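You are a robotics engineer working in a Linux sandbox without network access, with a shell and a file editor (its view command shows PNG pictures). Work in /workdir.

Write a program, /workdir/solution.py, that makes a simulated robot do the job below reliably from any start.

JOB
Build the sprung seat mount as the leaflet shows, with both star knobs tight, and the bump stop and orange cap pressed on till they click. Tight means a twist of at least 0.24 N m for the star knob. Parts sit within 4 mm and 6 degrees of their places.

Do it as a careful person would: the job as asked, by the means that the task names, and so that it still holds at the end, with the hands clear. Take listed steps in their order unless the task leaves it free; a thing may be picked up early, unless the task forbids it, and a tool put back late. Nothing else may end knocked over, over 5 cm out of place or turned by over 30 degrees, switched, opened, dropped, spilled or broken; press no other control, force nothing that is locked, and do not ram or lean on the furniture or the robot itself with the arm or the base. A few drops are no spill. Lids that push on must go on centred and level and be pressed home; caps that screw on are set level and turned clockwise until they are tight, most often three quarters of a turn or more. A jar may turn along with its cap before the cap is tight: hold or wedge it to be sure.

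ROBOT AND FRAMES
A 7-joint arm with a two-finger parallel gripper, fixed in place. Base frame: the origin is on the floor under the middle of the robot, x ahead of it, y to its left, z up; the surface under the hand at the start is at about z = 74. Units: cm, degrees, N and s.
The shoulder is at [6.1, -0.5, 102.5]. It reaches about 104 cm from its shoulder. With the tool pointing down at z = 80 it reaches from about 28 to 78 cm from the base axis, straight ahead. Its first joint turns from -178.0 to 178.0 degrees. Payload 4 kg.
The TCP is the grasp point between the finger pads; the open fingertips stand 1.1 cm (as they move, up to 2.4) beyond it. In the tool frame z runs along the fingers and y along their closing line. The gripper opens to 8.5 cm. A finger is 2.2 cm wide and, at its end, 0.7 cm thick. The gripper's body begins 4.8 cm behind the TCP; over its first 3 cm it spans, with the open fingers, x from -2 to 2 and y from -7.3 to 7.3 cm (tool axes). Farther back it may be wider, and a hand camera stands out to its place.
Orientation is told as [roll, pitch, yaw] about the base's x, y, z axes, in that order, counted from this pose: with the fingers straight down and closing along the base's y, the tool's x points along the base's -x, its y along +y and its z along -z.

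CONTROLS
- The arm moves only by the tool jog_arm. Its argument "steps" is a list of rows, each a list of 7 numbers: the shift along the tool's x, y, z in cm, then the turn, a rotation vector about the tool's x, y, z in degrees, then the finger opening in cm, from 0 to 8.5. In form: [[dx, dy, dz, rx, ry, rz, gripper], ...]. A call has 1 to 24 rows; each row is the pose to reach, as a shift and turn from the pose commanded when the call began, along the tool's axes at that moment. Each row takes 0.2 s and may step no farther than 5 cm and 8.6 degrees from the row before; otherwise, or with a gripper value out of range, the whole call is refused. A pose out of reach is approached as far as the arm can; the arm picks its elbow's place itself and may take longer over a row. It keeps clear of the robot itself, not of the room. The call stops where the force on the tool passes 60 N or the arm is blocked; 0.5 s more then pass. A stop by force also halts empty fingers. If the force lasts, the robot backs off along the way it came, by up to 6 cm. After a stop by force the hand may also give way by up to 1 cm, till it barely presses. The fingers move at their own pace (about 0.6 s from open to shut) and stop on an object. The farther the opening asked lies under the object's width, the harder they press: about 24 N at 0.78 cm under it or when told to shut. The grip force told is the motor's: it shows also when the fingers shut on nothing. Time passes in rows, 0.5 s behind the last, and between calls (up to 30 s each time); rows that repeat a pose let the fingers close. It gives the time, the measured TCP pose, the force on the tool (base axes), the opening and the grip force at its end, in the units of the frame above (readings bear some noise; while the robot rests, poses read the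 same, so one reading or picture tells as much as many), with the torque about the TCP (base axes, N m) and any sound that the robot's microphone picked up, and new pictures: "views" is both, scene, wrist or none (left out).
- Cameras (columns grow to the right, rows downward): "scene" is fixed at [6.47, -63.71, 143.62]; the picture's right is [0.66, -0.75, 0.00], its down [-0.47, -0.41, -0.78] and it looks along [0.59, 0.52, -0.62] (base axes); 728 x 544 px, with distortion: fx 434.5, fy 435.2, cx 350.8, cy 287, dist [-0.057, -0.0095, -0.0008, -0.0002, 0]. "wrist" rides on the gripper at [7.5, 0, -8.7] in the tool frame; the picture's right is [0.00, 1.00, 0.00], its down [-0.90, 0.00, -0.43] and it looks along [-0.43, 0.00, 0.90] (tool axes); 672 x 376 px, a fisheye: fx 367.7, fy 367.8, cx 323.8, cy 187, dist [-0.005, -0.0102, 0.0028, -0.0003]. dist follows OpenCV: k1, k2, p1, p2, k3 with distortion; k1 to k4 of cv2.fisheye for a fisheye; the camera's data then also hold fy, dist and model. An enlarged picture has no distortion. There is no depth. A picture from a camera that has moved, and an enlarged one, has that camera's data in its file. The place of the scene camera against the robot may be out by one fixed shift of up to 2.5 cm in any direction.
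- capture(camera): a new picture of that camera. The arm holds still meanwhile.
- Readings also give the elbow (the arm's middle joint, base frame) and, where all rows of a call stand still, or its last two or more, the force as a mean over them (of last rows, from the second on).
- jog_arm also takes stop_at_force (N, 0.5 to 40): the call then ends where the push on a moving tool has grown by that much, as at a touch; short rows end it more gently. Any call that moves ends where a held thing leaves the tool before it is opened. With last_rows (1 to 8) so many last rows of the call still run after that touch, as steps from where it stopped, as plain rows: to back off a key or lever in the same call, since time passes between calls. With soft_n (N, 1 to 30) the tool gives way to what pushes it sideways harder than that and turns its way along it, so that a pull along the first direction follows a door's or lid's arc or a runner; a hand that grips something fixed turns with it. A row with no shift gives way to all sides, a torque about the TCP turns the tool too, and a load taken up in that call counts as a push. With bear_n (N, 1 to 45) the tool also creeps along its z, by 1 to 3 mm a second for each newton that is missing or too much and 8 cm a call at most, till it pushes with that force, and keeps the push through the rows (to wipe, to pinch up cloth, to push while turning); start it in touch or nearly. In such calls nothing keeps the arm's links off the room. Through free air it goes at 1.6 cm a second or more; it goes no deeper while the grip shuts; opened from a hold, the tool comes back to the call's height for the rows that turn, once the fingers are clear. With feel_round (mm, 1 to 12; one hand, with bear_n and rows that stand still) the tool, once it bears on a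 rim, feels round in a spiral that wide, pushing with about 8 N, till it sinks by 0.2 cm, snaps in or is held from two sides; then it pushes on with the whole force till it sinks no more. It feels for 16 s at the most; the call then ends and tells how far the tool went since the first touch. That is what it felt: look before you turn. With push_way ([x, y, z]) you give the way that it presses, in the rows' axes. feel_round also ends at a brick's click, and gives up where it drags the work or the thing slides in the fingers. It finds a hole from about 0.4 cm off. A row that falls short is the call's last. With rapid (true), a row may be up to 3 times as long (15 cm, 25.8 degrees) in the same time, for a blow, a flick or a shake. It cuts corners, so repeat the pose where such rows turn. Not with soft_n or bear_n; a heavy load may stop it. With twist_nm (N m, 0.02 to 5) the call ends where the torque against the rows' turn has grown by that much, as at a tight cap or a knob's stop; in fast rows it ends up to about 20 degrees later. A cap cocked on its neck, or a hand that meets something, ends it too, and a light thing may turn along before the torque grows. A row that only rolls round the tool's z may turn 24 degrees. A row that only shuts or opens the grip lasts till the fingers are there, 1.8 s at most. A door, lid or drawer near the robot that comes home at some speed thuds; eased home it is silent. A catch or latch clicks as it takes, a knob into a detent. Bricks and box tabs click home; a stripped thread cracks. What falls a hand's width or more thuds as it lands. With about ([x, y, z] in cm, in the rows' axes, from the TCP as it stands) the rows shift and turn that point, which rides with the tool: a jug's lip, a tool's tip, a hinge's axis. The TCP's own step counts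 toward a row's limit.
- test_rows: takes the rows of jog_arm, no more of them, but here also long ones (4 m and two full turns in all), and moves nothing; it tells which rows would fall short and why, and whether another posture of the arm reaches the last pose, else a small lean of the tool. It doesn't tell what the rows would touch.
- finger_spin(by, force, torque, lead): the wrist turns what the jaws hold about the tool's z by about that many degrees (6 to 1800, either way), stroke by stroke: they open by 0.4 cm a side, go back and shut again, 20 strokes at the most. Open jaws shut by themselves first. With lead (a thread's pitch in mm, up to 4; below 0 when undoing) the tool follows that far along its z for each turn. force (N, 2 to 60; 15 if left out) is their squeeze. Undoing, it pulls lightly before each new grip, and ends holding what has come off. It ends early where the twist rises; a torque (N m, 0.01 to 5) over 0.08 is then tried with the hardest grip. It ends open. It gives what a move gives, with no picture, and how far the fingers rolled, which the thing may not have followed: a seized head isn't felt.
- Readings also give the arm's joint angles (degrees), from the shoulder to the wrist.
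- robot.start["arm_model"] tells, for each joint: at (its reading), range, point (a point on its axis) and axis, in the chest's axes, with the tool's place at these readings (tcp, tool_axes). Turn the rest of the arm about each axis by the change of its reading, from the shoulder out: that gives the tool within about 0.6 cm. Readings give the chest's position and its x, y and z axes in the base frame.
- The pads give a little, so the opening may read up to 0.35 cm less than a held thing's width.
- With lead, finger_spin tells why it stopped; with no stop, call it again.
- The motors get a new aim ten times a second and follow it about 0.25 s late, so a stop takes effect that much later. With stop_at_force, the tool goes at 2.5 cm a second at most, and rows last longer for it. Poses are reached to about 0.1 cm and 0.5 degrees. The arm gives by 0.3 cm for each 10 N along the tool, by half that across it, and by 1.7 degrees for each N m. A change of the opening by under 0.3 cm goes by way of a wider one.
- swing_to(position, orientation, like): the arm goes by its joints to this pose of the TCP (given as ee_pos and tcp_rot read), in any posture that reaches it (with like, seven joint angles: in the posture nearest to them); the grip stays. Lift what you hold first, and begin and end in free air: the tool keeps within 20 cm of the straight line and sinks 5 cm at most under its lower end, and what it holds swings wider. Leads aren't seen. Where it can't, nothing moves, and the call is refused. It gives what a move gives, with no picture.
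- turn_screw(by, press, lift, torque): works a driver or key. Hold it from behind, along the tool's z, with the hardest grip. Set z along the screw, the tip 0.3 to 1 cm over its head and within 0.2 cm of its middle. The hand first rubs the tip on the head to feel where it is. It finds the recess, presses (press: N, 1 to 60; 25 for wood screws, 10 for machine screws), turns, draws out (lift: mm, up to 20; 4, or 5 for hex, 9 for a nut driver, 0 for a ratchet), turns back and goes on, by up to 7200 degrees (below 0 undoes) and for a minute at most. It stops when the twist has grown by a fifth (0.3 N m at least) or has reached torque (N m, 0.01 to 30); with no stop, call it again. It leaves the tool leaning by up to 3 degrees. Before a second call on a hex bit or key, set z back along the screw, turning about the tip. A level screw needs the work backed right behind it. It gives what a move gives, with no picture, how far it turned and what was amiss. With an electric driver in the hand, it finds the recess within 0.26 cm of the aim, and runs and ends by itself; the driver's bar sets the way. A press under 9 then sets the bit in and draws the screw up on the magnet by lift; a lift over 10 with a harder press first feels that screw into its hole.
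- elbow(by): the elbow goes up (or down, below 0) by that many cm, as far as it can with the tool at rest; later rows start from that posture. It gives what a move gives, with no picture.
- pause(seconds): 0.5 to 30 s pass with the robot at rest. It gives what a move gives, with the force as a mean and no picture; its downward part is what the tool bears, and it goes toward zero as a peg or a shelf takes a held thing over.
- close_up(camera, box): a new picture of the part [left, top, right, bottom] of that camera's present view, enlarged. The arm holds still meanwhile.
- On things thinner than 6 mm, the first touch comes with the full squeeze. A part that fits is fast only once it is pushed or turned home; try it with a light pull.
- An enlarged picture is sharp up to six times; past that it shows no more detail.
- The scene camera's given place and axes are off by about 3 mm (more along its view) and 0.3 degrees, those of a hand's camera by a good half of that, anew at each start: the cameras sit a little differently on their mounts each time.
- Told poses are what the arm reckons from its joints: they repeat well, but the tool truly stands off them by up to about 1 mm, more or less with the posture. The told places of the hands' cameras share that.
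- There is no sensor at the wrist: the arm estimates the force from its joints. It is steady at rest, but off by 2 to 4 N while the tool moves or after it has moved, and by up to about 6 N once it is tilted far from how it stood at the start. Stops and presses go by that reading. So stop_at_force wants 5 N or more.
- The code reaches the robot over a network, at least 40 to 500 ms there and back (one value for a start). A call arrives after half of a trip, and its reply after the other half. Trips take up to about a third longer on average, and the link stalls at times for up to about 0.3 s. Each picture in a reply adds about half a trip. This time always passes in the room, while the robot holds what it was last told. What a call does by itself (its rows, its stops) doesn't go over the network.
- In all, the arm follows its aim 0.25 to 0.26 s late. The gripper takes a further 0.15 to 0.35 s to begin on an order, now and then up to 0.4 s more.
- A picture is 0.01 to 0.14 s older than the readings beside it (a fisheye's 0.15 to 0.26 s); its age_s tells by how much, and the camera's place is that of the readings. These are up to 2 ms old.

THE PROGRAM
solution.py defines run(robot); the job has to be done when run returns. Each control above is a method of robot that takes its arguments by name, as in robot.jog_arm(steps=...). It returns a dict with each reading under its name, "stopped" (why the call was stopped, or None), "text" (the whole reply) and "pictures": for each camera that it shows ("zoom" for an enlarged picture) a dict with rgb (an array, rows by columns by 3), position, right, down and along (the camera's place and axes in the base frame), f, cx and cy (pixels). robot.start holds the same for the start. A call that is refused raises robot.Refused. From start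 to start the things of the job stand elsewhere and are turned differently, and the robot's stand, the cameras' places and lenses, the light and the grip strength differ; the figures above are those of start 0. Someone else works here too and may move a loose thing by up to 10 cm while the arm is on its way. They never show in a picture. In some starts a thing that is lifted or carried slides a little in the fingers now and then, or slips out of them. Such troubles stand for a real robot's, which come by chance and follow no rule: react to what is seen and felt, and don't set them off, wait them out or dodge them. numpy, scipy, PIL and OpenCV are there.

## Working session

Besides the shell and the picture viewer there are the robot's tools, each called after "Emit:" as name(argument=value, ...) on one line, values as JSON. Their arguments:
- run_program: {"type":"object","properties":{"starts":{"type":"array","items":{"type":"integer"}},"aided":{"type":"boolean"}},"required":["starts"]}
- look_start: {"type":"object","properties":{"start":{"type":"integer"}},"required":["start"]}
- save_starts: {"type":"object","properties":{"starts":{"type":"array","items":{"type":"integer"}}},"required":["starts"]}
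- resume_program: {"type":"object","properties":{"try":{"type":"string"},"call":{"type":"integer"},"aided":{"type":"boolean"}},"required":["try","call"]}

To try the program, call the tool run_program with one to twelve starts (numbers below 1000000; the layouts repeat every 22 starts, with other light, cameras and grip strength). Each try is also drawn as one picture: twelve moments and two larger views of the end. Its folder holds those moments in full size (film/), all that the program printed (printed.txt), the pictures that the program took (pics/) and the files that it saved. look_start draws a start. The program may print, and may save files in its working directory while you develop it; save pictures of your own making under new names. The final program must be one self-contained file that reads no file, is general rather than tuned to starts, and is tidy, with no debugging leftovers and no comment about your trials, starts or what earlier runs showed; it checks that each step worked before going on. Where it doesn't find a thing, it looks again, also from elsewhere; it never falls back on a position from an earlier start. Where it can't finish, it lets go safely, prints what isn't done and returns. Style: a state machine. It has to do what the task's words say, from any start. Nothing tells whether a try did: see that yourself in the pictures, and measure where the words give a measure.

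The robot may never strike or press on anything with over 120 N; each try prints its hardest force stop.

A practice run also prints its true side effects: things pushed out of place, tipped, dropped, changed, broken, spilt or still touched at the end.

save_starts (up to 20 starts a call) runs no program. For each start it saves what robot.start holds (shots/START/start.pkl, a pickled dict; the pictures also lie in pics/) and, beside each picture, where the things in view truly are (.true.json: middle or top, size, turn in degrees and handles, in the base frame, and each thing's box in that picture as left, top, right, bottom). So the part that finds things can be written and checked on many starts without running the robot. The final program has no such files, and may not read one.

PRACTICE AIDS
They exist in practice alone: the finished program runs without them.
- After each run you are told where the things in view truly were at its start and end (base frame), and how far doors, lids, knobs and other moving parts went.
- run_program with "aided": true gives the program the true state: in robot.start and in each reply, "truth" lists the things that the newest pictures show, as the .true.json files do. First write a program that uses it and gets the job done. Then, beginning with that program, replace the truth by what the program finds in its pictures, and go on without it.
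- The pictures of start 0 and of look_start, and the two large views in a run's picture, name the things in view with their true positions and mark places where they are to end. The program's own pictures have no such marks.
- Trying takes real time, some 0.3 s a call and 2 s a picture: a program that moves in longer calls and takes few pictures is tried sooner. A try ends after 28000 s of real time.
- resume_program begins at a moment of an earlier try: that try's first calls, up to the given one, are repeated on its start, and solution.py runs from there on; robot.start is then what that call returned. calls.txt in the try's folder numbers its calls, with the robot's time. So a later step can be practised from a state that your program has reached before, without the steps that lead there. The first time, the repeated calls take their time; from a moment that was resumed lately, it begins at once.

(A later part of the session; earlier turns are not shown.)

```bash
cd /workdir; cat src/h_world.py src/j_measure.py
```

```text
class World:
    """What is known about the table. built holds the mounted parts, with poses in the base's frame."""
    RECOGNISED = 1.1

    def __init__(self):
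        self.wood = self.table = self.leaflet = self.base = None
        self.trays, self.loose, self.built, self.snags = [], [], [], []

    # ---- what stands where

    def assembly(self):
        if self.base is None:
            return []
        return [(BASE, self.base)] + [(thing.shape, self.base @ thing.pose) for thing in self.built]

    def solids(self, without=None):
        return self.assembly() + [(t.shape, t.pose) for t in self.loose if t is not without and t.kind]

    def near(self, point, distance, without=None):
        return [(shape, pose) for shape, pose in self.solids(without)
                if flat_distance(pose.p, point) < distance + shape.span]

    def nearest(self, kind, point):
        return min((thing for thing in self.loose if thing.kind is kind), default=None,
                   key=lambda thing: flat_distance(thing.middle, point))

    def build(self, kind, place, seen):
        """Counts a part as mounted at this place on the base."""
        self.loose = [thing for thing in self.loose if np.linalg.norm(thing.pose.p - seen.p) > 2.0]
        self.built.append(Thing(kind, self.base.inverse() @ seen if kind is KNOB else place))

    def refit_built(self, view, kind):
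        thing = next(thing for thing in self.built if thing.kind is kind)
        others = [(other.shape, self.base @ other.pose) for other in self.built if other is not thing]
        fit = Fit(view, thing.shape, self.base @ thing.pose, [0.08, 0.08, 0.04, 0.4, 0.4, 0.4], others=others)
        if fit.support > 0.5:
            thing.pose = self.base.inverse() @ fit.pose

    def platforms(self, without=None):
        """The level surfaces above the table top, highest first, as (pose, size, height)."""
        slabs = [(pose, 2 * shape.pieces[0].half, pose.p[2] + shape.pieces[0].thickness)
                 for shape, pose in self.solids(without) if shape in (BASE, PLATE.shape)]
        slabs += [(tray, np.array(TRAY_SIZE) - 2 * RIM_WIDTH, TABLE + TRAY_FLOOR) for tray in self.trays]
        return sorted(slabs, key=lambda slab: -slab[2])

    def floors_behind(self, view, pixel):
        """The heights of the surfaces that a thing seen at this pixel may lie on."""
        heights = [z for pose, size, z in self.platforms()
                   if (np.abs(pose.local(view.on_level(pixel, z + 0.8))[:2]) < size / 2).all()]
        return heights + [TABLE] if not heights or heights[-1] > TABLE + 1 else heights

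    def floor_under(self, point, without=None):
        return max([TABLE] + [z for pose, size, z in self.platforms(without)
                              if z < point[2] and (np.abs(pose.local(point)[:2]) < size / 2).all()])

    def edge_distance(self, point):
        """How far the point is inside the table's outline."""
        return cv2.pointPolygonTest(self.table[:, :2].astype(np.float32), tuple(map(float, point[:2])), True)

    def leaflet_faces(self, wider=0.0):
        """Points on the leaflet's board and on its foot."""
        x = np.linspace(-1, 1, 46) * (LEAFLET_SIZE[0] / 2 + wider)
        up = np.array([0, np.sin(np.radians(LEAFLET_LEAN)), np.cos(np.radians(LEAFLET_LEAN))])
        return [self.leaflet.apply((x[:, None, None] * [1, 0, 0] + np.arange(length + 0.5)[:, None] * way)
                                   .reshape(-1, 3) + 0.3 * UP)
                for way, length in ((up, LEAFLET_SIZE[1]), (level(90), LEAFLET_FOOT))] if self.leaflet else []

    def rims(self):
        rings = []
        for inset in (0.0, RIM_WIDTH):
            corners = np.array([[1, 1], [-1, 1], [-1, -1], [1, -1], [1, 1]]) * (np.array(TRAY_SIZE) / 2 - inset)
            ring = np.vstack([np.linspace(a, b, 80) for a, b in zip(corners, corners[1:])])
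            rings += [np.c_[ring, np.full(len(ring), z)] for z in (RIM_HEIGHT, RIM_HEIGHT / 2)]
        return [tray.apply(np.vstack(rings)) for tray in self.trays]

    def safe_height(self):
        """The height above which nothing but the leaflet is in the way."""
        return max([TABLE + POST_TOP] + [pose.p[2] + shape.height for shape, pose in self.solids()]) + 2.0

    def obstacles(self, *without):
        """Points on everything that the hand or its load must not touch."""
        clouds = [pose.apply(shape.points) for shape, pose in self.assembly()]
        clouds += [thing.points for thing in self.loose if thing not in without]
        return np.vstack(clouds + self.rims() + self.leaflet_faces(1.5) + self.snags)

    # ---- taking in pictures

    def survey(self, views):
        """Finds everything anew from pictures that cover the table."""
        self.wood = wood_colour(views) if self.wood is None else self.wood
        if self.wood is None:
            return
        scans = [Scan(view, self.wood) for view in views]
        ground = Overhead(scans, TABLE)
        regions, _ = ndimage.label(grown(eroded(ground.share('table', 'blue') > 0.45, 2), 4))
        if not regions.any():
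            return
        top = (regions == np.bincount(regions[regions > 0]).argmax()) & (ground.share('table') > 0.45)
        self.table = ground.points[top][ConvexHull(ground.points[top][:, :2]).vertices]
        on_table = np.zeros(top.shape, np.uint8)
        cv2.fillConvexPoly(on_table, cv2.convexHull(np.argwhere(top)[:, ::-1].astype(np.int32)), 1)
        self.find_leaflet(ground, on_table > 0)
        self.loose, self.snags = [], []
        self.find_trays(scans, on_table > 0)
        self.find_base(scans)
        self.find_plate(scans)
        for scan in sorted(scans, key=lambda scan: -scan.masks['table'].mean()):
            self.find_parts(scan)

    def update(self, view):
        """Checks the trays and the loose parts against one picture."""
        scan = Scan(view, self.wood)
        self.trays = [self.fit_tray(view, tray, 0.3) for tray in self.trays]
        self.check_plate(scan)
        self.find_parts(scan)

    def check_plate(self, scan):
        plate = next((thing for thing in self.loose if thing.kind is PLATE), None)
        if plate is not None:
            top = plate.pose.apply([[x, y, PLATE_THICKNESS] for x in range(-10, 11) for y in (-1.8, 1.8)])
            seen = scan.at(scan.seen, top)
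            if seen.mean() > 0.8 and scan.at(scan.masks['green'], top)[seen].mean() < 0.6:
                self.loose.remove(plate)
            elif seen.mean() < 0.9 or scan.full.scale(plate.pose.p) < 1.2 * plate.detail:
                return
        self.find_plate([scan])

    def find_leaflet(self, ground, on_table):
        facing = int(azimuth(self.table.mean(0))) - 90
        paper = (ground.looks > 0) * eroded(on_table, 3) * (1 - ground.share('wood', 'blue'))
        pose, filled = ground.rectangle(paper * (0.5 + ground.share('pale') / 2), ground.share('wood', 'blue'),
                                        (LEAFLET_SIZE[0] + 1, 5), range(facing - 60, facing + 60, 2), True)
        if filled > 0.5:
            self.leaflet = pose.shifted(-2.5 * pose.R[:, 1])

    def find_trays(self, scans, on_table):
        rims = Overhead(scans, TABLE + 1.0)
        blue, self.trays = rims.share('blue') * on_table, []
        for _ in range(2):
            pose, filled = rims.rectangle(blue, rims.share('wood'), TRAY_SIZE)
            if filled > 0.4:
                blue = blue * ~rims.covered(pose, TRAY_SIZE)
                self.trays.append(self.fit_tray(self.best_view(scans, TRAY, pose), pose, 0.5))

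    def fit_tray(self, view, pose, play):
        fit = Fit(view, TRAY, pose, [play, play, 0.02, 0.02, 0.02, 4 * play], play, None,
                  self.near(pose.p, 20), 'blue outline')
        return fit.pose if fit.evidence > 10 else pose

    @staticmethod
    def best_view(scans, shape, pose):
        points = pose.apply(shape.points)
        return max(scans, key=lambda scan: scan.at(scan.seen, points).mean() ** 4 * scan.full.scale(pose.p)).full

    def green_on_table(self, scans, z):
        """An overhead map, and its green apart from the leaflet's print."""
        overhead = Overhead(scans, z)
        green = overhead.share('green')
        if self.leaflet:
            local = self.leaflet.local(overhead.points)
            green = green * ~((local[..., 1] > -0.5) & (np.abs(local[..., 0]) < 22 + local[..., 1]))
        return overhead, green

    def find_base(self, scans):
        """Looks for the base anywhere in these pictures; True if it is there."""
        overhead, green = self.green_on_table(scans, TABLE + BASE_THICKNESS)
        pose, filled = overhead.rectangle(green, overhead.share('wood', 'blue'), (25, 11))
        if filled < 0.35:
            return False
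        if self.base is not None and pose.R[:, 0] @ self.base.R[:, 0] < 0:
            pose = Pose(pose.p, pose.R @ turn_z(180))
        view = self.best_view(scans, BASE, pose)
        fit = max((self.fit_base(view, Pose(pose.p, pose.R @ turn_z(yaw)), 2.0) for yaw in (0, -3, 3, -7, 7)),
                  key=lambda fit: fit.evidence)
        fit = self.fit_base(view, fit.pose, 0.3)
        if fit.support > 0.45:
            self.base = fit.pose
        return fit.support > 0.45

    def fit_base(self, view, guess, search, others=()):
        guess = Pose([*guess.p[:2], TABLE], turn_z(heading(guess.R[:, 0])))
        others = [(thing.shape, guess @ thing.pose) for thing in self.built] + list(others)
        return Fit(view, BASE, guess, [0.4, 0.4, 0.05, 0.1, 0.1, 2], search, others=others)

    def find_plate(self, scans):
        """Looks for the loose bridge plate in these pictures."""
        if any(shape is PLATE.shape for shape, _ in [*self.assembly(), *scans[0].full.carried]):
            return
        overhead, green = self.green_on_table(scans, TABLE + 1.5)
        if self.base is not None:
            green = green * ~overhead.covered(self.base, (26.5, 12.5))
        pose, filled = overhead.rectangle(green, overhead.share('wood', 'blue'), (21, 5.2))
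        if filled > 0.4:
            view = self.best_view(scans, PLATE.shape, pose)
            fit = fit_plate(view, pose.raised(0.9), self.assembly())
            plate = Thing(PLATE, fit.pose, 2 * fit.support)
            plate.detail = fit.scale * fit.seen ** 3
            self.loose = [thing for thing in self.loose if thing.kind is not PLATE] + [plate]

    def find_parts(self, scan):
        """Checks the loose parts against one picture, and adds those that are new in it."""
        view = scan.view
        hiding = self.leaflet_faces(1.0) + [
            outline for shape, pose in self.solids() if shape is BASE or shape is PLATE.shape
            for outline in shape.outlines(pose)[1:]]
        hiding += [outline for thing in self.built if thing.kind is not PLATE
                   for outline in thing.shape.outlines(self.base @ thing.pose)]
        clear = scan.seen & ~view.silhouette(hiding, 3)
        rows, cols = np.indices(clear.shape)
        flat = view.on_level(np.stack([cols, rows], -1), TABLE)
        sides = unit(np.cross(UP, np.roll(self.table, -1, 0) - self.table))
        inside = np.min([(flat - corner) @ side for corner, side in zip(self.table, sides)], 0)
        for colour in ('orange', 'yellow', 'red', 'black', 'pale'):
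            allowed = clear & (inside > {'red': -6.0, 'orange': -1.5, 'yellow': -1.5}.get(colour, 0.3))
            mask = scan.patches(colour, allowed)
            known = allowed & (mask | ~grown(scan.masks['red'] | self.covering(scan), 2))
            self.loose = [thing for thing in self.loose
                          if thing.colour != colour or self.still_holds(scan, thing, mask, known)]
            self.add_parts(scan, colour, mask, known)

    def covering(self, scan):
        """Where the bridge plate shows, which may hide parts under it."""
        plates = [shape.outlines(pose)[0] for shape, pose in self.solids() if shape is PLATE.shape]
        return scan.view.silhouette(plates, 2) & scan.masks['green']

    @staticmethod
    def detail(scan, thing, known):
        """How well this picture shows the thing: its pixels a cm, less for what is hidden or aslant."""
        steep = unit(scan.view.camera.p - thing.middle)[2]
        return scan.full.scale(thing.middle) * scan.at(known, thing.points).mean() ** 3 * steep

    def still_holds(self, scan, thing, mask, known):
        """False where the picture shows that the thing has gone, or shows it better than before."""
        visible = scan.at(known, thing.points).mean()
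        if visible < 0.5:
            return True
        match = overlap(scan.view, mask, known, thing.shape.outlines(thing.pose))
        return (match > (0.6 if visible > 0.9 and thing.kind else 0.15)
                and self.detail(scan, thing, known) < 1.2 * thing.detail)

    def add_parts(self, scan, colour, mask, known):
        view = scan.view
        left = mask & ~view.silhouette([outline for thing in self.loose if thing.colour == colour
                                        for outline in thing.shape.outlines(thing.pose)], 4)
        for _ in range(10):
            depth = ndimage.distance_transform_edt(np.pad(left, 1))[1:-1, 1:-1]
            peak = np.array(np.unravel_index(depth.argmax(), depth.shape))
            floors = self.floors_behind(view, peak[::-1])
            scale = view.scale(view.on_level(peak[::-1], floors[0]))
            if depth.max() < 0.45 * scale:
                return
            regions, _ = ndimage.label(left)
            patch = regions == regions[tuple(peak)]
            centre = np.argwhere(patch).mean(0)
            seeds = [centre[::-1]] + ([peak[::-1]] if np.linalg.norm(peak - centre) > 0.7 * scale else [])
            spot = view.on_level(seeds[0], floors[0] + 1)
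            area, thing = patch.sum() / scale ** 2, None
            if 2.5 < area < 150:
                thing = recognise(scan, colour, mask, known, seeds, floors, self.near(spot, 6))
            if thing is not None and thing.score > self.RECOGNISED:
                left &= ~view.silhouette(thing.shape.outlines(thing.pose), 4)
                real = self.edge_distance(thing.middle) > 0.5
            else:
                radius = min(np.sqrt(area / np.pi), 4.0)
                lump = Shape(pin(radius, 0, 7 if colour == 'red' else min(2 * radius, 3.0), 0.2))
                thing = Thing(None, Pose([*spot[:2], floors[0]]), 0.0, lump, colour)
                left &= ~patch
                real = (3 < area < 150 and depth.max() > 0.7 * scale and self.edge_distance(spot) > 1.5
                        and all(flat_distance(spot, other.middle) > 2 for other in self.loose))
            thing.detail = self.detail(scan, thing, known)
            if real:
                self.loose.append(thing)


# ----------------------------------------------------------------------------- measuring

def calibrate(fits, base):
    """The hand camera's true place against its told one, from fits of the base in several views."""
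    roots = [np.linalg.cholesky(fit.information + np.eye(6)).T for fit in fits]

    def poses(x):
        return Pose(x[:3], turn(x[3:6])), Pose(base.p + x[6:9], turn([x[9], x[10], x[11]]) @ base.R)

    def errors(x):
        mount, true = poses(x)
        rows = [x / [0.12, 0.12, 0.12, 0.18, 0.18, 0.18, 2, 2, 0.06, 0.06, 0.06, 2]]
        for fit, root in zip(fits, roots):
            shown = fit.view.camera @ (fit.view.told @ mount).inverse() @ true
            away = np.r_[shown.apply(BASE.middle) - fit.pose.apply(BASE.middle),
                         np.radians(rotvec(shown.R @ fit.pose.R.T))]
            rows.append(root @ away)
        return np.concatenate(rows)

    return poses(least_squares(errors, np.zeros(12)).x)


def held(thing, tool):
    """The thing in the tool's frame, once the pads have squared it up between them."""
    kind, part = thing.kind, tool.inverse() @ thing.pose
    part = part.turned(align(part.axis, part.axis * [1, 0, 1]), part.apply(UP * np.mean(kind.band[:2])))
    if kind.reversible and part.axis[2] > 0:
        part = part.turned(turn([0, 180, 0]), part.apply(kind.shape.middle))
    return Thing(kind, part.shifted([0, -part.p[1], 0]))


def fit_load(view, load, others):
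    """The fit of the part in the fingers, which may have slid or swivelled there."""
    tool, kind = view.tool, load.kind
    guess = tool @ load.pose
    closing = tool.R[:, 1]
    axes = np.c_[unit(np.cross(closing, guess.axis)), closing, guess.axis]
    pivot = guess.apply(UP * np.mean(kind.band[:2]))

    def attempt(swivel, search):
        return Fit(view, load.shape, guess.turned(turn(closing * swivel), pivot), [0.3, 0.06, 0.3, 1, 5, 8],
                   search, axes, others, kind.colour)

    best = attempt(0, 0.0)
    if best.agreement < 0.75:
        fits = [attempt(swivel, search) for swivel in (0, -10, 10, -22, 22, -40, 40) for search in (0.6, 1.5)]
        other = max(fits, key=lambda fit: fit.evidence)
        if other.evidence > best.evidence + 0.1 * abs(best.evidence):
            best = other
    return best


def fit_on_pin(view, kind, place, others):
    """The fit of a part that is threaded on at its place, or hangs above it."""
    spins = (0, 20, 40) if kind is KNOB else (0,)
    play = 0.25 if kind is SPRING else 0.08
    fits = [Fit(view, kind.shape, Pose(place.p + UP * rise, place.R @ turn_z(spin)),
                [play, play, 0.25, 1.5, 1.5, 1 if kind is PLATE else 15], 0.0, None, others, kind.colour)
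            for rise in (0.0, 0.4, 0.8, 1.3, 1.9) for spin in spins]
    return max(fits, key=lambda fit: fit.evidence)


def colour_share(view, wood, kind, pose, others):
    """How much of the part's visible skin has the part's colour in the picture."""
    scan, eye = Scan(view, wood, 30), view.camera.p
    points = pose.apply(kind.shape.points)
    for shape, at in [(kind.shape, pose), *others]:
        points = points[~shape.hides(at.local(points), at.local(eye))]
    points = points[scan.at(scan.seen, points)]
    mask = scan.masks[kind.colour] | (kind.colour == 'pale' and scan.masks['black'])
    return float(scan.at(grown(mask, 2), points).mean()) if len(points) else 0.0
```

```bash
cd /workdir; cat src/i_plan.py; cat dev/debug.py dev/build.py dev/load.py dev/show.py dev/ed.py
```

```text
# ----------------------------------------------------------------------------- planning

BOX_MARGINS = np.array([0.0, 0.05, 0.2, 0.3] * 2 + [0.6] * 4)
FINGERS = [0, 1, 4, 5]


def room(tool, opening, points, boxes=slice(None)):
    """The gap (cm) between the hand and the nearest of these points, or the table under its body."""
    low, high = (corner[boxes] for corner in hand_boxes(opening))
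    local = tool.local(points)
    local = local[((local > low.min(0) - 3) & (local < high.max(0) + 3)).all(1)]
    outside = np.maximum(np.maximum(low[:, None] - local, local - high[:, None]), 0)
    gaps = np.sqrt(np.einsum('ijk,ijk->ij', outside, outside).min(1, initial=9.0))
    heights = tool.apply(box_corners(low, high))[..., 2].min(1) - TABLE - TRAY_FLOOR
    margins = BOX_MARGINS[boxes]
    return float((np.where(margins > 0.1, np.minimum(gaps, heights), gaps) - margins).min())


def lowest(tool, opening, load=None):
    """The height of the lowest point of the hand and of its load (a Thing in the tool frame)."""
    points = box_corners(*hand_boxes(opening)).reshape(-1, 3)
    if load is not None:
        points = np.vstack([points] + load.shape.outlines(load.pose))
    return tool.apply(points)[:, 2].min()


def lifted(tool, opening, load, height):
    """The pose raised until all of it is above the height, and drawn in where that is too far."""
    tool = tool.raised(max(0.0, height - lowest(tool, opening, load)))
    for _ in range(8):
        if np.linalg.norm(tool.p - HAND_LENGTH * tool.axis - SHOULDER) < UPPER_ARM + FOREARM - 1.3:
            break
        tool = tool.shifted(-0.7 * level(azimuth(tool.p)))
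    return tool


def twist_change(a, b):
    return abs(tool_coordinates(a)[5] - tool_coordinates(b)[5])


def lean_in_hand(tool, part):
    """The angle between the part's axis and the hand's."""
    return angle_between(-tool.axis, part.axis)


def stances(thing):
    """The poses that a part may be taken to have: one that is the same either way up may have two."""
    poses = [thing.pose]
    if thing.kind.reversible:
        poses.append(thing.pose.turned(turn(thing.pose.R[:, 0] * 180), thing.middle))
        return [pose for pose in poses if pose.tilt < 125]
    return poses


class Grasp:
    """Where the tool goes for the part at this pose, how wide it opens, and how wide the part is."""

    def __init__(self, tool, part, opening, width, cost):
        self.tool, self.part, self.opening, self.width, self.cost = tool, part, opening, width, cost


def grasp_axes(kind, part):
    """Tool axes that close across the part's axis, each with a cost for how it will be held."""
    standing = part.tilt < 45 or part.tilt > 135
    across = unit(np.cross(part.axis, UP))
    spins = range(0, 360, 10) if standing else [heading(across @ part.R) + half for half in (0, 180)]
    for spin in spins:
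        closing = part.R @ level(spin)
        if abs(closing[2]) > 0.42:
            continue
        cost = 0.0
        if kind is KNOB and standing:
            cost = abs(wrap(spin, 60)) / 12
        elif kind is PLATE:
            cost = 1.5 * abs(np.sin(np.radians(spin)))
        for lean in range(-180, 180, 6):
            along = turn(closing * lean) @ -part.axis
            if along[2] < -0.5:
                again = 3.0 if abs(lean) > kind.most_lean else 0.0
                yield np.c_[np.cross(closing, along), closing, along], cost + again + abs(lean) / 18


def plan_grasp(world, thing, now, without=None):
    """The best grasp on a loose part, or None. without: a thing to leave out of account."""
    grasps = [grasp_for(world, thing, part, now, without) for part in stances(thing)]
    return min((grasp for grasp in grasps if grasp), key=lambda grasp: grasp.cost, default=None)


def grasp_for(world, thing, part, now, without):
    kind = thing.kind
    low, high, width = kind.band if part.tilt < 30 else kind.girth
    widest = 4.0 if kind is KNOB else width
    grip_point = part.apply(UP * (low + high) / 2)
    band = part.apply(np.outer(np.linspace(low, high, 21), UP))
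    points = world.obstacles(thing, without)
    points = points[np.linalg.norm(points - grip_point, axis=1) < 45]
    close_by = points[np.linalg.norm(points - grip_point, axis=1) < 9]
    own = thing.points
    floor = max(world.floor_under(thing.middle, thing), own[:, 2].min() - 0.3)
    ledge = low if part.tilt < 30 and kind not in (BUSH, KNOB) else None
    tip = fingertip(width)

    options = []
    for axes, cost in grasp_axes(kind, part):
        rough = Pose(grip_point - axes[:, 2] * (tip - 0.5), axes)
        if strain(rough) <= 1:
            options.append((cost + 2.5 * strain(rough) + twist_change(rough, now) / 400, axes))
    best = None
    for cost, axes in sorted(options, key=lambda option: option[0]):
        if best is not None and cost > best.cost:
            break
        for offset, over_rim in itertools.product((0.0, -0.4, 0.4, -0.75, 0.75), (False, True)):
            corners = np.array([[x - offset, y * (width / 2 + 0.7), 0] for x in (-1.1, 1.1) for y in (-1, 1)])
            corners = grip_point + corners @ axes.T
            limit = TABLE + RIM_HEIGHT + 0.12 if over_rim else floor + 0.13
            depth = min(max((high - low) / 2 + 0.4, 1.0), (corners[:, 2].min() - limit) / -axes[2, 2])
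            if ledge is not None:
                depth = min(depth, (part.local(corners)[:, 2].min() - ledge - 0.1) / -(axes[:, 2] @ part.axis))
            tool = Pose(grip_point - axes @ [offset, 0, tip - depth], axes)
            on_pad = tool.local(band)
            contact = (high - low) * ((np.abs(on_pad[:, 0]) < 1.0) & (on_pad[:, 2] < tip)).mean()
            if contact < 0.35:
                continue
            for gap, narrow in ((0.9, 0.0), (0.5, 0.4), (0.25, 1.2)):
                total = cost + narrow + 1.2 * abs(offset) + 4 * max(0.0, min(high - low, 1.0) - contact)
                if best is not None and total >= best.cost:
                    break
                opening = min(widest + 2 * gap, FULL_OPENING)
                space = min(room(tool, size, close_by, FINGERS) for size in (opening, width))
                if space < 0.1 or room(tool, opening, own) < 0.05:
                    continue
                space = min(space, room(tool, opening, points))
                total += 4 * max(0.0, 0.6 - space)
                if space >= 0.1 and (best is None or total < best.cost):
                    best = Grasp(tool, part, opening, width, total)
    return best


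def plan_look(world, point, now, distance, shun=()):
    """A pose from which the hand camera has a clear, steep view of the point.

    shun: camera places that have been tried.
    """
    points, solids = world.obstacles(), world.near(point, 25)
    rim = point + 2.0 * np.array([level(angle) for angle in range(0, 360, 60)])
    options = []
    for twist, lean, side in itertools.product(range(-135, 136, 45), range(-48, 25, 8), (0, -14, 14)):
        axes = tool_axes(azimuth(point), (side, lean), twist)
        tool = Pose(point - axes @ [3.0, 0, distance - 9.0], axes)
        tool = tool.shifted(tool.axis * min(0.0, lowest(tool, FULL_OPENING) - world.safe_height()) / -axes[2, 2])
        eye = tool.apply(CAMERA_IN_TOOL.p)
        cost = (3 * strain(tool) + (angle_between(eye - point, UP) / 25) ** 2 + (abs(lean) + abs(side)) / 40
                + twist_change(tool, now) / 200 + 3 * sum(np.linalg.norm(eye - old) < 6 for old in shun))
        options.append((cost + (20 if strain(tool) > 1 else 0), tool, eye))
    best = (np.inf, None)
    for cost, tool, eye in sorted(options, key=lambda option: option[0]):
        if cost > best[0]:
            break
        hidden = sum(shape.hides(pose.local(rim), pose.local(eye)).mean() for shape, pose in solids
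                     if flat_distance(pose.p, point) > 2.5)
        cost += 4 * hidden + 10 * max(0.0, 1.5 - room(tool, FULL_OPENING, points))
        best = min(best, (cost, tool), key=lambda option: option[0])
    return best[1]


def tool_for(load, part, spin):
    """The tool pose that puts the load's axis on the part pose's, turned by spin about it."""
    return Pose(part.p, part.R @ turn_z(spin)) @ load.pose.inverse()


def plan_mounting(world, load, seat, opening, now):
    """The spin for mounting the load at the seat, and how far short of it the hand must stop."""
    kind, points = load.kind, world.obstacles()
    points = points[np.linalg.norm(points - seat.p, axis=1) < 45]
    best = (np.inf, None, None)
    for spin in (0, 180) if kind is PLATE else range(0, 360, 10):
        tool = tool_for(load, seat, spin)
        above = lifted(tool, opening, load, world.safe_height())
        effort = max(strain(tool), strain(above))
        cost = 3 * effort + twist_change(tool, now) / 300
        if kind is KNOB:
            cost = 3 * effort + abs(tool_coordinates(tool)[5] - 125) / 20
        if effort > 1 or cost > best[0]:
            continue
        for short in (0.0,) if kind in FASTENED else np.arange(0, 4.6, 0.3):
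            space = min(room(tool.raised(short), size, points) for size in (opening, opening + 1.2))
            if space >= 0.1:
                best = min(best, (cost + (0.3 if kind is SEAT else 1.5) * short + 2 * max(0.0, 1.2 - space), spin, short))
                break
    return best[1:] if best[1] is not None else None


def plan_pressing(world, point, now):
    """The upright tool pose at this point that leaves the closed hand the most room."""
    points = world.obstacles()
    points = points[np.linalg.norm((points - point)[:, :2], axis=1) > 2.6]
    tools = [Pose(point, tool_axes(azimuth(point), (0, 0), twist)) for twist in range(-140, 141, 10)]
    return max(tools, key=lambda tool: min(room(tool, 0.0, points), 1.5) - twist_change(tool, now) / 600)


def free_spots(world, radius, shun=()):
    """Places on the table or in a tray with room for a part and for the hand, roomiest first."""
    tree = cKDTree(world.obstacles()[:, :2])
    spots = []
    for bearing, reach in itertools.product(range(-60, 76, 4), range(38, 67, 4)):
        spot = around(bearing, reach, TABLE + 0.7)
        spot[2] = world.floor_under(spot)
        space = min(tree.query(spot[:2])[0], world.edge_distance(spot) - 2) - radius
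        if space > 1.5 and all(flat_distance(spot, place) > radius + keep_off for place, keep_off in shun):
            spots.append((min(space, 6.0) - abs(reach - 50) / 8, spot))
    return [spot for _, spot in sorted(spots, key=lambda item: -item[0])]


def plan_set_down(world, load, opening, now, shun):
    """A tool pose that stands the load on a free spot, as near to upright as the hand allows."""
    kind, points = load.kind, world.obstacles()
    spots = free_spots(world, load.shape.radius, shun)
    spots = sorted(spots[:24], key=lambda spot: flat_distance(spot, now.p))[:8]
    closing = load.pose.R.T @ [0.0, 1.0, 0.0]
    for tilt in (tilt for tilt in (0, 90, 180) if tilt in kind.tilts):
        best = (np.inf, None)
        for spot, spin, way in itertools.product(spots, range(0, 360, 20), (1, -1) if tilt == 90 else (1,)):
            part = Pose(spot, turn_z(spin) @ turn(way * tilt * unit(closing * [1, 1, 0])))
            hull = np.vstack(load.shape.outlines(part))
            part = part.shifted(spot - [*hull.mean(0)[:2], hull[:, 2].min()])
            tool = part @ load.pose.inverse()
            drop = max(0.0, spot[2] + 0.1 - lowest(tool, opening))
            tool = tool.raised(drop)
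            effort = max(strain(tool), strain(lifted(tool, opening, load, world.safe_height())))
            cost = 3 * effort + 3 * drop + flat_distance(spot, now.p) / 40 + twist_change(tool, now) / 400
            if tilt == 90:
                along = -unit(part.axis + UP)
                across = unit(np.cross(along, UP))
                cost += 3 * min(strain(Pose(spot, np.c_[np.cross(y, along), y, along])) for y in (across, -across))
            if effort <= 1 and drop < 0.8 and cost < best[0] and room(tool, opening + 1.5, points) > 0.1:
                best = (cost, tool)
        if best[1] is not None:
            return best[1]
    return None


def plan_nudge(world, thing):
    """A shift along its floor that brings a hemmed-in part into the open, and the pose to start from."""
    points = world.obstacles(thing)
    tree = cKDTree(points[points[:, 2] > thing.points[:, 2].min() + 0.2][:, :2])

    def merit(shift):
        way = thing.middle + np.outer([0.25, 0.5, 0.75, 1.0], shift)
        gaps = tree.query(way[:, :2])[0]
        return (np.minimum(gaps, thing.shape.radius + 2.5).sum() - max(0.0, reach_of(way[-1]) - 70) / 2
                - 3 * max(0.0, 4 - world.edge_distance(way[-1])))

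    shift = max((3.0 * level(angle) for angle in range(0, 360, 15)), key=merit)
    top = np.r_[thing.middle[:2], thing.points[:, 2].max()]
    options = []
    for twist in range(-120, 121, 20):
        tool = tool_pose(eased(np.r_[azimuth(top), reach_of(top), top[2] + 2.4, 0, 0, twist]))
        pads = tool.apply([[x, 0, fingertip(0)] for x in (-1.1, 1.1)])
        tool = tool.shifted(top - (pads.mean(0) if tool.tilt > 176 else pads[pads[:, 2].argmin()]))
        space = min(room(tool.shifted(share * shift).raised(0.3), 0.0, points) for share in (0, 1))
        options.append((min(space, 1.0) - strain(tool) - abs(twist) / 500, space, tool))
    _, space, tool = max(options, key=lambda option: option[0])
    return (tool, shift) if space > 0.05 else None


def plan_route(world, arm, goal, load):
    """Poses that rise clear of everything, pass the leaflet, and end at or above the goal."""
    faces = np.vstack(world.leaflet_faces(1.5) + [np.zeros((1, 3))])
    tree, opening = cKDTree(faces), max(arm.grip, arm.opening)
    best = (-np.inf, None)
    for extra, inward in itertools.product((0, 6, 12), (0, 8, 16)):
        height = world.safe_height() + extra
        stops = [lifted(pose, opening, load, height) for pose in (arm.aim, goal)]
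        if inward:
            a, b = (tool_coordinates(stop) for stop in stops)
            reach = max(min(a[1], b[1], 70) - inward + 8, 36)
            stops[1:1] = [tool_pose(eased(np.r_[c[0], min(c[1], reach), c[2], 0, 0, c[5]])) for c in (a, b)]
        way = [lifted(pose, opening, load, height) for pose in stops[:1] + arm.arcs(stops)]
        space = min(room(pose, opening, faces) for pose in way)
        if load is not None:
            space = min(space, *(tree.query(pose.apply(load.points))[0].min() for pose in way))
        merit = min(space, 1.5) - 3 * max(0.0, max(strain(pose) for pose in way) - 1.3)
        if merit > best[0] + 0.2:
            best = merit, way
        if merit >= 1.5:
            break
    way = [arm.aim] + best[1]
    return [pose for a, b in zip(way, way[1:]) if apart(a, b) for pose in straight(a, b)]


# ============================== DEV ONLY
import resource, pickle, time, traceback, functools
np.set_printoptions(precision=2, suppress=True, linewidth=200)
_LOG = open('log.txt', 'w'); _VIEWS = []; _JOB = [None]; _CALLS = [0]
def L(*a): print(*a, file=_LOG, flush=True)
_STD = ('t','ee_pos','tcp_rot','contact_force','wrist_torque','opening','grasp_force','joint angles','elbow','chest position','chest axes','mean force',"joints allow a turn about the tool's z of")
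_read = Arm.read
def _rd(self, reply):
    _read(self, reply)
    extra = [l[:200] if 'by as much as was asked' not in l else 'touch' for l in reply.get('text','').split('\n') if l.split(':')[0] not in _STD and 'truth' not in l and l.strip()]
    import sys
    f = sys._getframe(1); names = []
    while f is not None and len(names) < 4:
        if f.f_code.co_name not in ('follow', 'line', 'run', 'w', '_rd', 'call'): names.append(f.f_code.co_name)
        f = f.f_back
    L(f"   #{_CALLS[0]} t{reply['t']:.0f} {'<'.join(names[:2])} p{self.pose.p} F{np.round(self.force,1)} op{self.opening} g{self.squeeze:.0f} q3 {self.joints[2]:.0f} q7 {self.joints[6]:.0f}", *extra if _CALLS[0] else [])
    if reply['stopped'] and not any(k in reply['stopped'] for k in ('by as much as was asked', 'the twist at the wrist')): print(f"#{_CALLS[0]} STOP", reply['stopped'][:110])
Arm.read = _rd
_pic = Arm.picture
def _picture(self, *a):
    v = _pic(self, *a); v.tag = f"#{_CALLS[0]} {_JOB[0].cur}"; v.fits = []; v.no = len(_VIEWS)
    _VIEWS.append(dict(tag=v.tag, call=_CALLS[0], f=v.f, c=v.centre, told=(v.told.p, v.told.R), cam=(v.camera.p, v.camera.R), tool=(v.tool.p, v.tool.R), opening=v.opening, carried=[(_kind(s), p.p, p.R) for s, p in v.carried], fits=v.fits)); L(f'   picture {v.no} {v.tag} f{v.f:.0f}'); return v
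Arm.picture = _picture
def _kind(shape):
    return next((k.name for k in ROUND_KINDS + (PLATE,) if k.shape is shape), 'base' if shape is BASE else 'other')
def _wrapfit(name):
    fn = globals()[name]
    def g(*a, **k):
        r = fn(*a, **k)
        if isinstance(r, Fit):
            J = _JOB[0]; ref = r.view.tool if name == 'fit_load' else J.world.base
            L(f'   {name} {_kind(r.shape)} at{ref.local(r.pose.p)} axis{r.pose.axis @ ref.R} sup {r.support:.2f} agr {r.agreement:.2f} seen {r.seen:.2f} ev {r.evidence:.0f}')
            r.view.fits.append((_kind(r.shape), r.pose.p, r.pose.R))
        else: L(f'   {name}', r if not isinstance(r, tuple) else [x if not isinstance(x, Pose) else (x.p, rotvec(x.R)) for x in r])
        return r
    globals()[name] = g
for _n in ('fit_load', 'fit_on_pin', 'colour_share', 'calibrate', 'plan_mounting'): _wrapfit(_n)
_fb = World.fit_base
def _fit_base(self, *a):
    r = _fb(self, *a); L(f'   fit_base {r.pose.p} {heading(r.pose.R[:,0]):.2f} sup {r.support:.2f} seen {r.seen:.2f}'); return r
World.fit_base = _fit_base
def _th(t): return f"{t.kind.name if t.kind else '?' + t.colour} {np.round(t.middle,1)} t{t.pose.tilt:.0f} s{t.score:.2f} d{t.detail:.0f}"
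_pg = plan_grasp
def plan_grasp(world, thing, *a):
    g = _pg(world, thing, *a)
    L('   plan_grasp', _th(thing), '->', g and f'{tool_coordinates(g.tool)} op {g.opening:.1f} w {g.width} cost {g.cost:.2f}'); return g
def _state(J):
    w = J.world; P = lambda p: None if p is None else (p.p, p.R)
    return dict(wood=w.wood, table=w.table, leaflet=P(w.leaflet), base=P(w.base), trays=[P(t) for t in w.trays], snags=list(w.snags),
        loose=[(t.kind and t.kind.name, P(t.pose), t.score, t.colour, t.detail, t.shape.radius, t.shape.height) for t in w.loose], built=[(t.kind.name, P(t.pose)) for t in w.built],
        mount=P(J.arm.mount), load=J.arm.load and (J.arm.load.kind.name, P(J.arm.load.pose)), left=len(J.steps), aim=P(J.arm.aim), grip=J.arm.grip, plate_start=J.plate_start,
        thing=J.thing and (J.thing.kind.name, P(J.thing.pose)), spin=J.spin, short=J.short)
_STATES = []
def _wrapstate(name):
    fn = getattr(Job, name)
    @functools.wraps(fn)
    def w(self):
        self.cur = name; t0 = time.process_time(); before = list(self.world.loose)
        L(f'== {name} #{_CALLS[0]} {self.steps[0].kind.name if self.steps else ""} try {self.steps[0].tries if self.steps else 0}')
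        _STATES.append((_CALLS[0], name, len(_VIEWS), _state(self)))
        if name in ('search', 'make_room', 'nudge', 'snagged', 'set_down', 'carry_again', 'back_out', 'press_home', 'get_free') or name == 'survey' and self.surveys: print(f'#{_CALLS[0]} {name} {self.steps[0].kind.name}', flush=True)
        if name == 'choose': _dump()
        if self.steps and self.steps[0].tries > DEV_TRIES: print('DEV ABORT', self.steps[0].kind.name); return None
        if _CALLS[0] > 2500 or len(self.steps) <= STOP_AT_LEFT and name == 'choose': return None
        try: return fn(self)
        finally:
            for t in before:
                if t not in self.world.loose: L('   -', _th(t))
            for t in self.world.loose:
                if t not in before: L('   +', _th(t))
            L(f'   cpu {time.process_time() - t0:.1f}')
    setattr(Job, name, w)
for _n in [n for n in 'survey calibrate choose search find make_room nudge approach close_on snagged lift set_down carry carry_again insert back_out press_on release press_home screw_on tighten verify after_loss get_free inspect give_up'.split() + MORE_STATES if hasattr(Job, n)]: _wrapstate(_n)
_print = print
def print(*a, **k):
    if 'file' not in k:
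        _print(*a, file=_LOG, flush=True)
        if str(a[0]).endswith(' is on.'): return
    _print(*a, **k)
class _Robot:
    def __init__(self, robot): self.r = robot; self.start = robot.start; self.Refused = robot.Refused
    def __getattr__(self, n):
        def c(**k):
            _CALLS[0] += 1; return getattr(self.r, n)(**k)
        return c
def restore(J, S):
    w = J.world; P = lambda p: None if p is None else Pose(*p); K = {k.name: k for k in ROUND_KINDS + (PLATE,)}
    w.wood, w.table, w.leaflet, w.base, w.trays, w.snags = S['wood'], S['table'], P(S['leaflet']), P(S['base']), [P(t) for t in S['trays']], list(S['snags'])
    w.loose = []
    for n, p, sc, col, det, r, h in S['loose']:
        t = Thing(K[n], P(p), sc) if n else Thing(None, P(p), 0.0, Shape(pin(r, 0, h, .2)), col); t.detail = det; w.loose.append(t)
    w.built = [Thing(K[n], P(p)) for n, p in S['built']]
    if hasattr(J, 'arm'):
        J.arm.mount = P(S['mount']); J.arm.load = S['load'] and Thing(K[S['load'][0]], P(S['load'][1])); J.arm.aim = P(S['aim']); J.arm.grip = S['grip']
        J.steps = J.steps[len(J.steps) - S['left']:]; J.plate_start = S['plate_start']; J.calibrated = True; J.surveys = 1; J.spin = S['spin']; J.short = S['short']
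        J.thing = S['thing'] and (w.nearest(K[S['thing'][0]], S['thing'][1][0]) or Thing(K[S['thing'][0]], P(S['thing'][1])))
def run(robot):
    J = _JOB[0] = Job(_Robot(robot)); J.cur = ''; t0 = time.time()
    if RESUME:
        _CALLS[0], name, _, S = pickle.loads(RESUME); restore(J, S); J.survey_, first = J.survey, [getattr(J, name)]
        def once():
            J.survey = J.survey_; return first[0]
        J.survey = once
    try: J.run()
    except Exception: print(traceback.format_exc()[-900:])
    print(f"calls {_CALLS[0]} pics {len(_VIEWS)} t {J.arm.reply['t']:.0f} real {time.time() - t0:.0f} cpu {time.process_time():.0f} MB {resource.getrusage(resource.RUSAGE_SELF).ru_maxrss // 1024}")
    _dump()
def _dump(): pickle.dump(dict(states=_STATES, views=_VIEWS), open('dbg.pkl', 'wb'))
"""python dev/build.py [final] [left=N] [resume=RUN:CALL[:STATE]]"""
import glob,sys,pickle
src=''.join(open(f).read() for f in sorted(glob.glob('/workdir/src/[a-z]_*.py')))
args=dict(a.split('=') if '=' in a else (a,1) for a in sys.argv[1:])
if 'final' not in args:
    res=None
    if 'resume' in args:
        run,call,*name=args['resume'].split(':')
        S=[s for s in pickle.load(open(f'/workdir/runs/{run}/dbg.pkl','rb'))['states'] if s[0]==int(call) and (not name or s[1]==name[0])][0]
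        res=pickle.dumps(S); print('resume at',S[:2])
    src+=f"\nSTOP_AT_LEFT={args.get('left',-1)}\nDEV_TRIES={args.get('tries',6)}\nMORE_STATES=[]\nRESUME={res!r}\n"+open('/workdir/dev/debug.py').read()
    if 'extra' in args: src+=open(args['extra']).read()
compile(src,'solution.py','exec')
open('/workdir/solution.py','w').write(src); print(len(src.split('\n')),'lines')
import glob, pickle, sys, time, json
sys.path.insert(0,'/workdir/dev')
from mont import mont
for f in sorted(glob.glob('/workdir/src/[a-z]_*.py')): exec(compile(open(f).read(),f,'exec'))
np.set_printoptions(precision=3,suppress=True,linewidth=160)
def load(run,mount=Pose()):
    return [(t,View(pic,Pose(p,R),o,mount)) for t,pic,p,R,o in pickle.load(open(f'/workdir/runs/{run}/log.pkl','rb'))]
def overlay(fit,im=None,text=''):
    v=fit.view
    if im is None: im=v.rgb[:,:,::-1].copy()
    if hasattr(fit,'shown'):
        for u,s in zip(v.project(fit.pose.apply(fit.points)),fit.shown):
            cv2.circle(im,(int(u[0]*16),int(u[1]*16)),22,(0,255,0) if s>.5 else (255,0,255),-1,cv2.LINE_AA,4)
    cv2.putText(im,text,(5,30),0,0.9,(0,0,0),5); cv2.putText(im,text,(5,30),0,0.9,(255,255,255),2)
    return im
NAMES={k.name:k for k in ROUND_KINDS+(PLATE,)}; NAMES['pivot cap']=CAP
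def truth_of(run):
    import os
    f=f'/workdir/runs/{run}/truth.pkl'
    if os.path.exists(f): return pickle.load(open(f,'rb'))
    sys.path.insert(0,'/workdir/tmp'); from truth import truth
    return truth(int(run.split('start')[1]))
RUNS=['017_start1']+[f'018_start{s}' for s in (2,3,5,7,12,17,19)]+[f'007_start{s}' for s in (4,8,15)]
KN=dict(NAMES); 
def shape_of(n): return BASE if n=='base' else KN[n].shape if n in KN else None
def dbg(run):
    D=pickle.load(open(f'/workdir/runs/{run}/dbg.pkl','rb')); V=[]
    zooms=sorted(glob.glob(f'/workdir/runs/{run}/pics/*_zoom.png'),key=lambda f:int(f.split('/')[-1].split('_')[0]))
    for d in D['views']:
        R=d['told'][1]; v=View(dict(rgb=cv2.imdecode(d['jpg'],1) if 'jpg' in d else cv2.imread(zooms[len(V)-len(D['views'])])[:,:,::-1].copy(),f=d['f'],cx=d['c'][0],cy=d['c'][1],position=d['told'][0],right=R[:,0],down=R[:,1],along=R[:,2]),Pose(*d['tool']),d['opening'],Pose(),[(shape_of(n),Pose(p,R)) for n,p,R in d['carried']])
        v.camera=Pose(*d['cam']); v.tag=d['tag']; v.fits=d['fits']; V.append(v)
    return D['states'],V
_src=open('/workdir/dev/debug.py').read(); exec(_src[_src.index('def restore'):_src.index('def run(robot)')])
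class _J: pass
def world_at(S,view_no=None,call=None):
    s=[s for s in S if (s[2]<=view_no if call is None else s[0]<=call)][-1]
    J=_J(); J.world=World(); restore(J,s[3]); return J.world,s[3]
def draw(v,items,im=None,col=(0,255,0)):
    if im is None: im=v.rgb[:,:,::-1].copy()
    for shape,pose in items:
        if shape is None: continue
        X,_=shape.edges(pose.local(v.camera.p))
        for u in v.project(pose.apply(X)):
            if (np.abs(u)<5000).all(): cv2.circle(im,(int(u[0]*16),int(u[1]*16)),14,col,-1,cv2.LINE_AA,4)
    return im
"""show.py RUN cols width n n n ... (n or n- for no overlay; nw = world after)"""
exec(open('/workdir/dev/load.py').read())
S,V=dbg(sys.argv[1]); ims=[]
for a in sys.argv[4:]:
    n=int(a.rstrip('-w')); v=V[n]
    im=(255*(v.rgb[:,:,::-1]/255.)**.75).astype(np.uint8).copy()
    if a[-1]=='w':
        s=[s for s in S if s[2]>n][0]; J=_J(); J.world=w=World(); restore(J,s[3])
        draw(v,w.assembly()+[(t.shape,t.pose) for t in w.loose if t.kind]+[(TRAY,t) for t in w.trays],im); draw(v,[(t.shape,t.pose) for t in w.loose if not t.kind],im,(255,0,255))
    elif a[-1]!='-': draw(v,[(shape_of(k),Pose(p,R)) for k,p,R in v.fits],im)
    cv2.putText(im,f'{n} {v.tag}',(5,25),0,0.8,(0,0,0),4); cv2.putText(im,f'{n} {v.tag}',(5,25),0,0.8,(255,255,255),2); ims.append(im)
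mont(ims,'/workdir/tmp/a.png',int(sys.argv[2]),int(sys.argv[3]))
def rep(f,a,b,n=1):
    p='/workdir/src/'+f+'.py' if '/' not in f else '/workdir/'+f
    s=open(p).read()
    assert s.count(a)>=1, (f,a)
    assert n==0 or s.count(a)==n, (f,a,s.count(a))
    open(p,'w').write(s.replace(a,b))
def between(f,a,b,new):
    p='/workdir/src/'+f+'.py'; s=open(p).read(); i=s.index(a); j=s.index(b,i+1) if b else len(s)
    open(p,'w').write(s[:i]+new+s[j:])
```

```bash
cd /workdir; for s in 0 1 2 5 7 15; do echo "=== $s"; grep -E "fit_base" runs/022_start$s/log.txt | awk '{print $(NF-2), $NF}' | tr '\n' ';'; echo; done; grep -n "== \|is on" runs/022_start0/log.txt | tail -40
```

```text
=== 0
0.83 1.00;0.84 1.00;0.84 1.00;0.42 1.00;0.84 1.00;0.84 1.00;0.76 1.00;0.77 1.00;0.81 1.00;0.87 0.50;0.75 0.55;0.96 0.19;0.79 0.60;0.87 0.68;0.81 0.71;1.00 0.25;0.79 0.61;0.92 0.32;0.85 0.49;0.95 0.40;0.85 0.59;0.00 0.00;0.86 0.74;0.99 0.20;0.80 0.55;0.83 0.25;0.70 0.44;0.81 0.54;0.69 0.44;0.79 0.54;0.68 0.44;0.82 0.54;0.72 0.44;0.82 0.54;0.68 0.44;0.78 0.54;0.70 0.44;0.81 0.54;
=== 1
0.83 1.00;0.54 1.00;0.83 1.00;0.40 1.00;0.83 1.00;0.83 1.00;0.78 1.00;0.81 1.00;0.78 1.00;0.91 0.52;0.83 0.71;0.77 0.06;0.80 0.97;0.89 0.55;0.79 0.94;0.88 0.57;0.82 0.70;0.92 0.04;0.75 0.78;1.00 0.17;0.76 0.52;0.98 0.11;0.77 0.73;0.97 0.12;0.88 0.06;1.00 0.14;0.72 0.57;0.97 0.24;0.99 0.08;0.00 0.00;0.75 0.47;0.00 0.00;0.00 0.00;0.99 0.12;0.00 0.00;0.99 0.14;0.99 0.13;0.76 0.43;0.82 0.50;
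=== 2
0.89 1.00;0.46 1.00;0.89 1.00;0.29 1.00;0.41 1.00;0.89 1.00;0.81 1.00;0.77 1.00;0.81 1.00;0.92 0.42;0.77 0.66;0.97 0.18;0.80 0.97;0.80 0.70;0.81 0.82;0.89 0.72;0.90 0.72;1.00 0.23;0.86 0.78;0.88 0.16;0.89 0.51;1.00 0.14;0.85 0.73;0.82 0.42;0.82 0.56;0.00 0.00;0.80 0.53;0.00 0.01;0.80 0.48;1.00 0.22;0.80 0.38;0.84 0.57;0.81 0.39;0.84 0.58;0.82 0.39;0.85 0.58;0.82 0.39;0.83 0.58;0.82 0.38;0.84 0.57;0.81 0.39;0.82 0.58;
=== 5
0.84 1.00;0.43 1.00;0.84 1.00;0.36 1.00;0.39 1.00;0.83 1.00;0.80 1.00;0.79 1.00;0.82 1.00;1.00 0.22;0.83 0.68;1.00 0.03;0.90 0.16;0.82 0.08;0.81 0.61;0.87 0.70;0.82 0.72;1.00 0.08;0.78 0.63;0.91 0.55;0.88 0.50;0.00 0.00;0.82 0.54;0.95 0.35;0.82 0.52;1.00 0.15;0.82 0.56;1.00 0.22;0.83 0.48;0.95 0.17;0.79 0.43;0.83 0.55;0.80 0.43;0.83 0.55;0.78 0.43;0.83 0.55;0.78 0.43;0.84 0.55;0.79 0.43;0.83 0.54;0.80 0.43;0.82 0.55;
=== 7
0.81 1.00;0.81 1.00;0.81 1.00;0.34 1.00;0.34 1.00;0.80 1.00;0.79 1.00;0.79 1.00;0.78 1.00;0.91 0.43;0.93 0.30;0.87 0.74;0.85 0.66;0.93 0.47;0.82 0.66;0.83 0.94;0.82 0.92;0.98 0.08;0.89 0.65;0.00 0.00;0.96 0.13;0.87 0.82;0.96 0.13;0.87 0.83;0.97 0.13;0.86 0.82;0.97 0.13;0.86 0.82;0.98 0.13;0.87 0.83;0.94 0.13;0.87 0.82;
=== 15
0.80 1.00;0.37 1.00;0.80 1.00;0.26 1.00;0.34 1.00;0.80 1.00;0.75 1.00;0.86 1.00;0.74 1.00;0.84 0.38;0.80 1.00;0.97 0.07;0.82 0.97;0.86 0.49;0.80 0.36;0.81 0.35;0.76 0.92;0.88 0.71;0.84 0.70;0.97 0.46;0.89 0.54;0.97 0.23;0.84 0.47;0.00 0.00;0.78 0.74;0.90 0.30;0.79 0.56;0.00 0.00;0.70 0.44;0.78 0.54;0.78 0.39;0.79 0.55;0.79 0.40;0.79 0.54;0.80 0.40;0.79 0.54;0.79 0.39;0.79 0.54;0.78 0.41;0.77 0.54;
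378:== verify #164 guide bush try 1
383:The guide bush is on.
385:== choose #166 guide bush try 0
387:== find #166 guide bush try 1
396:== approach #169 guide bush try 1
401:== close_on #172 guide bush try 1
407:== lift #175 guide bush try 1
413:== carry #178 guide bush try 1
421:== insert #181 guide bush try 1
428:== release #186 guide bush try 1
432:== verify #188 guide bush try 1
437:The guide bush is on.
439:== choose #190 bridge plate try 0
441:== find #190 bridge plate try 1
452:== approach #193 bridge plate try 1
457:== close_on #196 bridge plate try 1
463:== lift #199 bridge plate try 1
469:== carry #202 bridge plate try 1
477:== insert #205 bridge plate try 1
484:== release #210 bridge plate try 1
488:== verify #212 bridge plate try 1
493:The bridge plate is on.
495:== choose #214 rebound buffer try 0
497:== find #214 rebound buffer try 1
509:== approach #217 rebound buffer try 1
514:== close_on #220 rebound buffer try 1
520:== lift #223 rebound buffer try 1
526:== carry #226 rebound buffer try 1
535:== carry_again #230 rebound buffer try 1
538:== carry #230 rebound buffer try 2
547:== carry_again #234 rebound buffer try 2
550:== carry #234 rebound buffer try 3
559:== carry_again #238 rebound buffer try 3
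562:== carry #238 rebound buffer try 4
571:== carry_again #242 rebound buffer try 4
574:== carry #242 rebound buffer try 5
583:== carry_again #246 rebound buffer try 5
586:== carry #246 rebound buffer try 6
595:== carry_again #250 rebound buffer try 6
598:== carry #250 rebound buffer try 7
```

```bash
cd /workdir; python dev/show.py 022_start0 3 520 77w 78w 79-; grep -n -A25 "== carry #1[34]" runs/022_start7/log.txt | head -80
```

```text
338:== carry #138 coil spring try 1
339-   plan_mounting [140, np.float64(0.0)]
340-   #139 t275 travel<carry p[60.58 32.72 95.32] F[ 0.8  2.4 -3.6] op4.08 g37 q3 6 q7 -111
341-   #140 t276 travel<carry p[60.41 32.83 95.33] F[ 0.   0.9 -4.4] op4.08 g37 q3 6 q7 -111
342-   picture 45 #141 carry f598
343-   fit_base [57.16 33.88 73.99] 138.18 sup 0.96 seen 0.13
344-   #142 t280 travel<find_base_again p[ 54.18  34.56 104.87] F[-0.7 -0.3 -3. ] op4.08 g36 q3 -20 q7 -54
345-   picture 46 #143 carry f363
346-   fit_base [57.23 33.94 73.92] 138.00 sup 0.87 seen 0.82
347-   cpu 0.5
348-== carry_again #143 coil spring try 1
349-#143 carry_again coil spring
350-   cpu 0.0
351:== carry #143 coil spring try 2
352-   plan_mounting [140, np.float64(0.0)]
353-   #144 t283 travel<carry p[60.5  32.73 95.35] F[-1.   0.3 -2. ] op4.08 g36 q3 6 q7 -111
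354-   picture 47 #145 carry f599
355-   fit_base [57.16 33.9  73.99] 138.14 sup 0.96 seen 0.13
356-   #146 t287 travel<find_base_again p[ 54.3   34.57 104.96] F[-1.4 -0.2 -4.1] op4.08 g37 q3 -20 q7 -54
357-   picture 48 #147 carry f363
358-   fit_base [57.21 33.94 73.93] 137.98 sup 0.87 seen 0.83
359-   cpu 0.4
360-== carry_again #147 coil spring try 2
361-#147 carry_again coil spring
362-   cpu 0.0
363:== carry #147 coil spring try 3
364-   plan_mounting [140, np.float64(0.0)]
365-   #148 t290 travel<carry p[60.48 32.76 95.35] F[ 0.6  2.4 -2.5] op4.08 g37 q3 6 q7 -111
366-   picture 49 #149 carry f598
367-   fit_base [57.15 33.9  73.99] 138.20 sup 0.97 seen 0.13
368-   #150 t294 travel<find_base_again p[ 54.32  34.57 104.93] F[-0.4  0.1 -2.5] op4.08 g37 q3 -20 q7 -54
369-   picture 50 #151 carry f363
370-   fit_base [57.22 33.94 73.93] 137.97 sup 0.86 seen 0.82
371-   cpu 0.4
372-== carry_again #151 coil spring try 3
373-#151 carry_again coil spring
374-   cpu 0.0
375-== carry #151 coil spring try 4
376-   plan_mounting [140, np.float64(0.0)]
377-   #152 t298 travel<carry p[60.49 32.74 95.39] F[ 0.5  1.7 -1.4] op4.08 g37 q3 7 q7 -111
378-   picture 51 #153 carry f600
379-   fit_base [57.17 33.87 73.99] 138.14 sup 0.97 seen 0.13
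380-   #154 t301 travel<find_base_again p[ 54.3   34.49 104.94] F[-1.1 -0.4 -4.3] op4.08 g37 q3 -20 q7 -53
381-   picture 52 #155 carry f363
382-   fit_base [57.23 33.95 73.93] 137.99 sup 0.86 seen 0.82
383-   cpu 0.4
384-== carry_again #155 coil spring try 4
385-#155 carry_again coil spring
386-   cpu 0.0
387-== carry #155 coil spring try 5
388-   plan_mounting [140, np.float64(0.0)]
```

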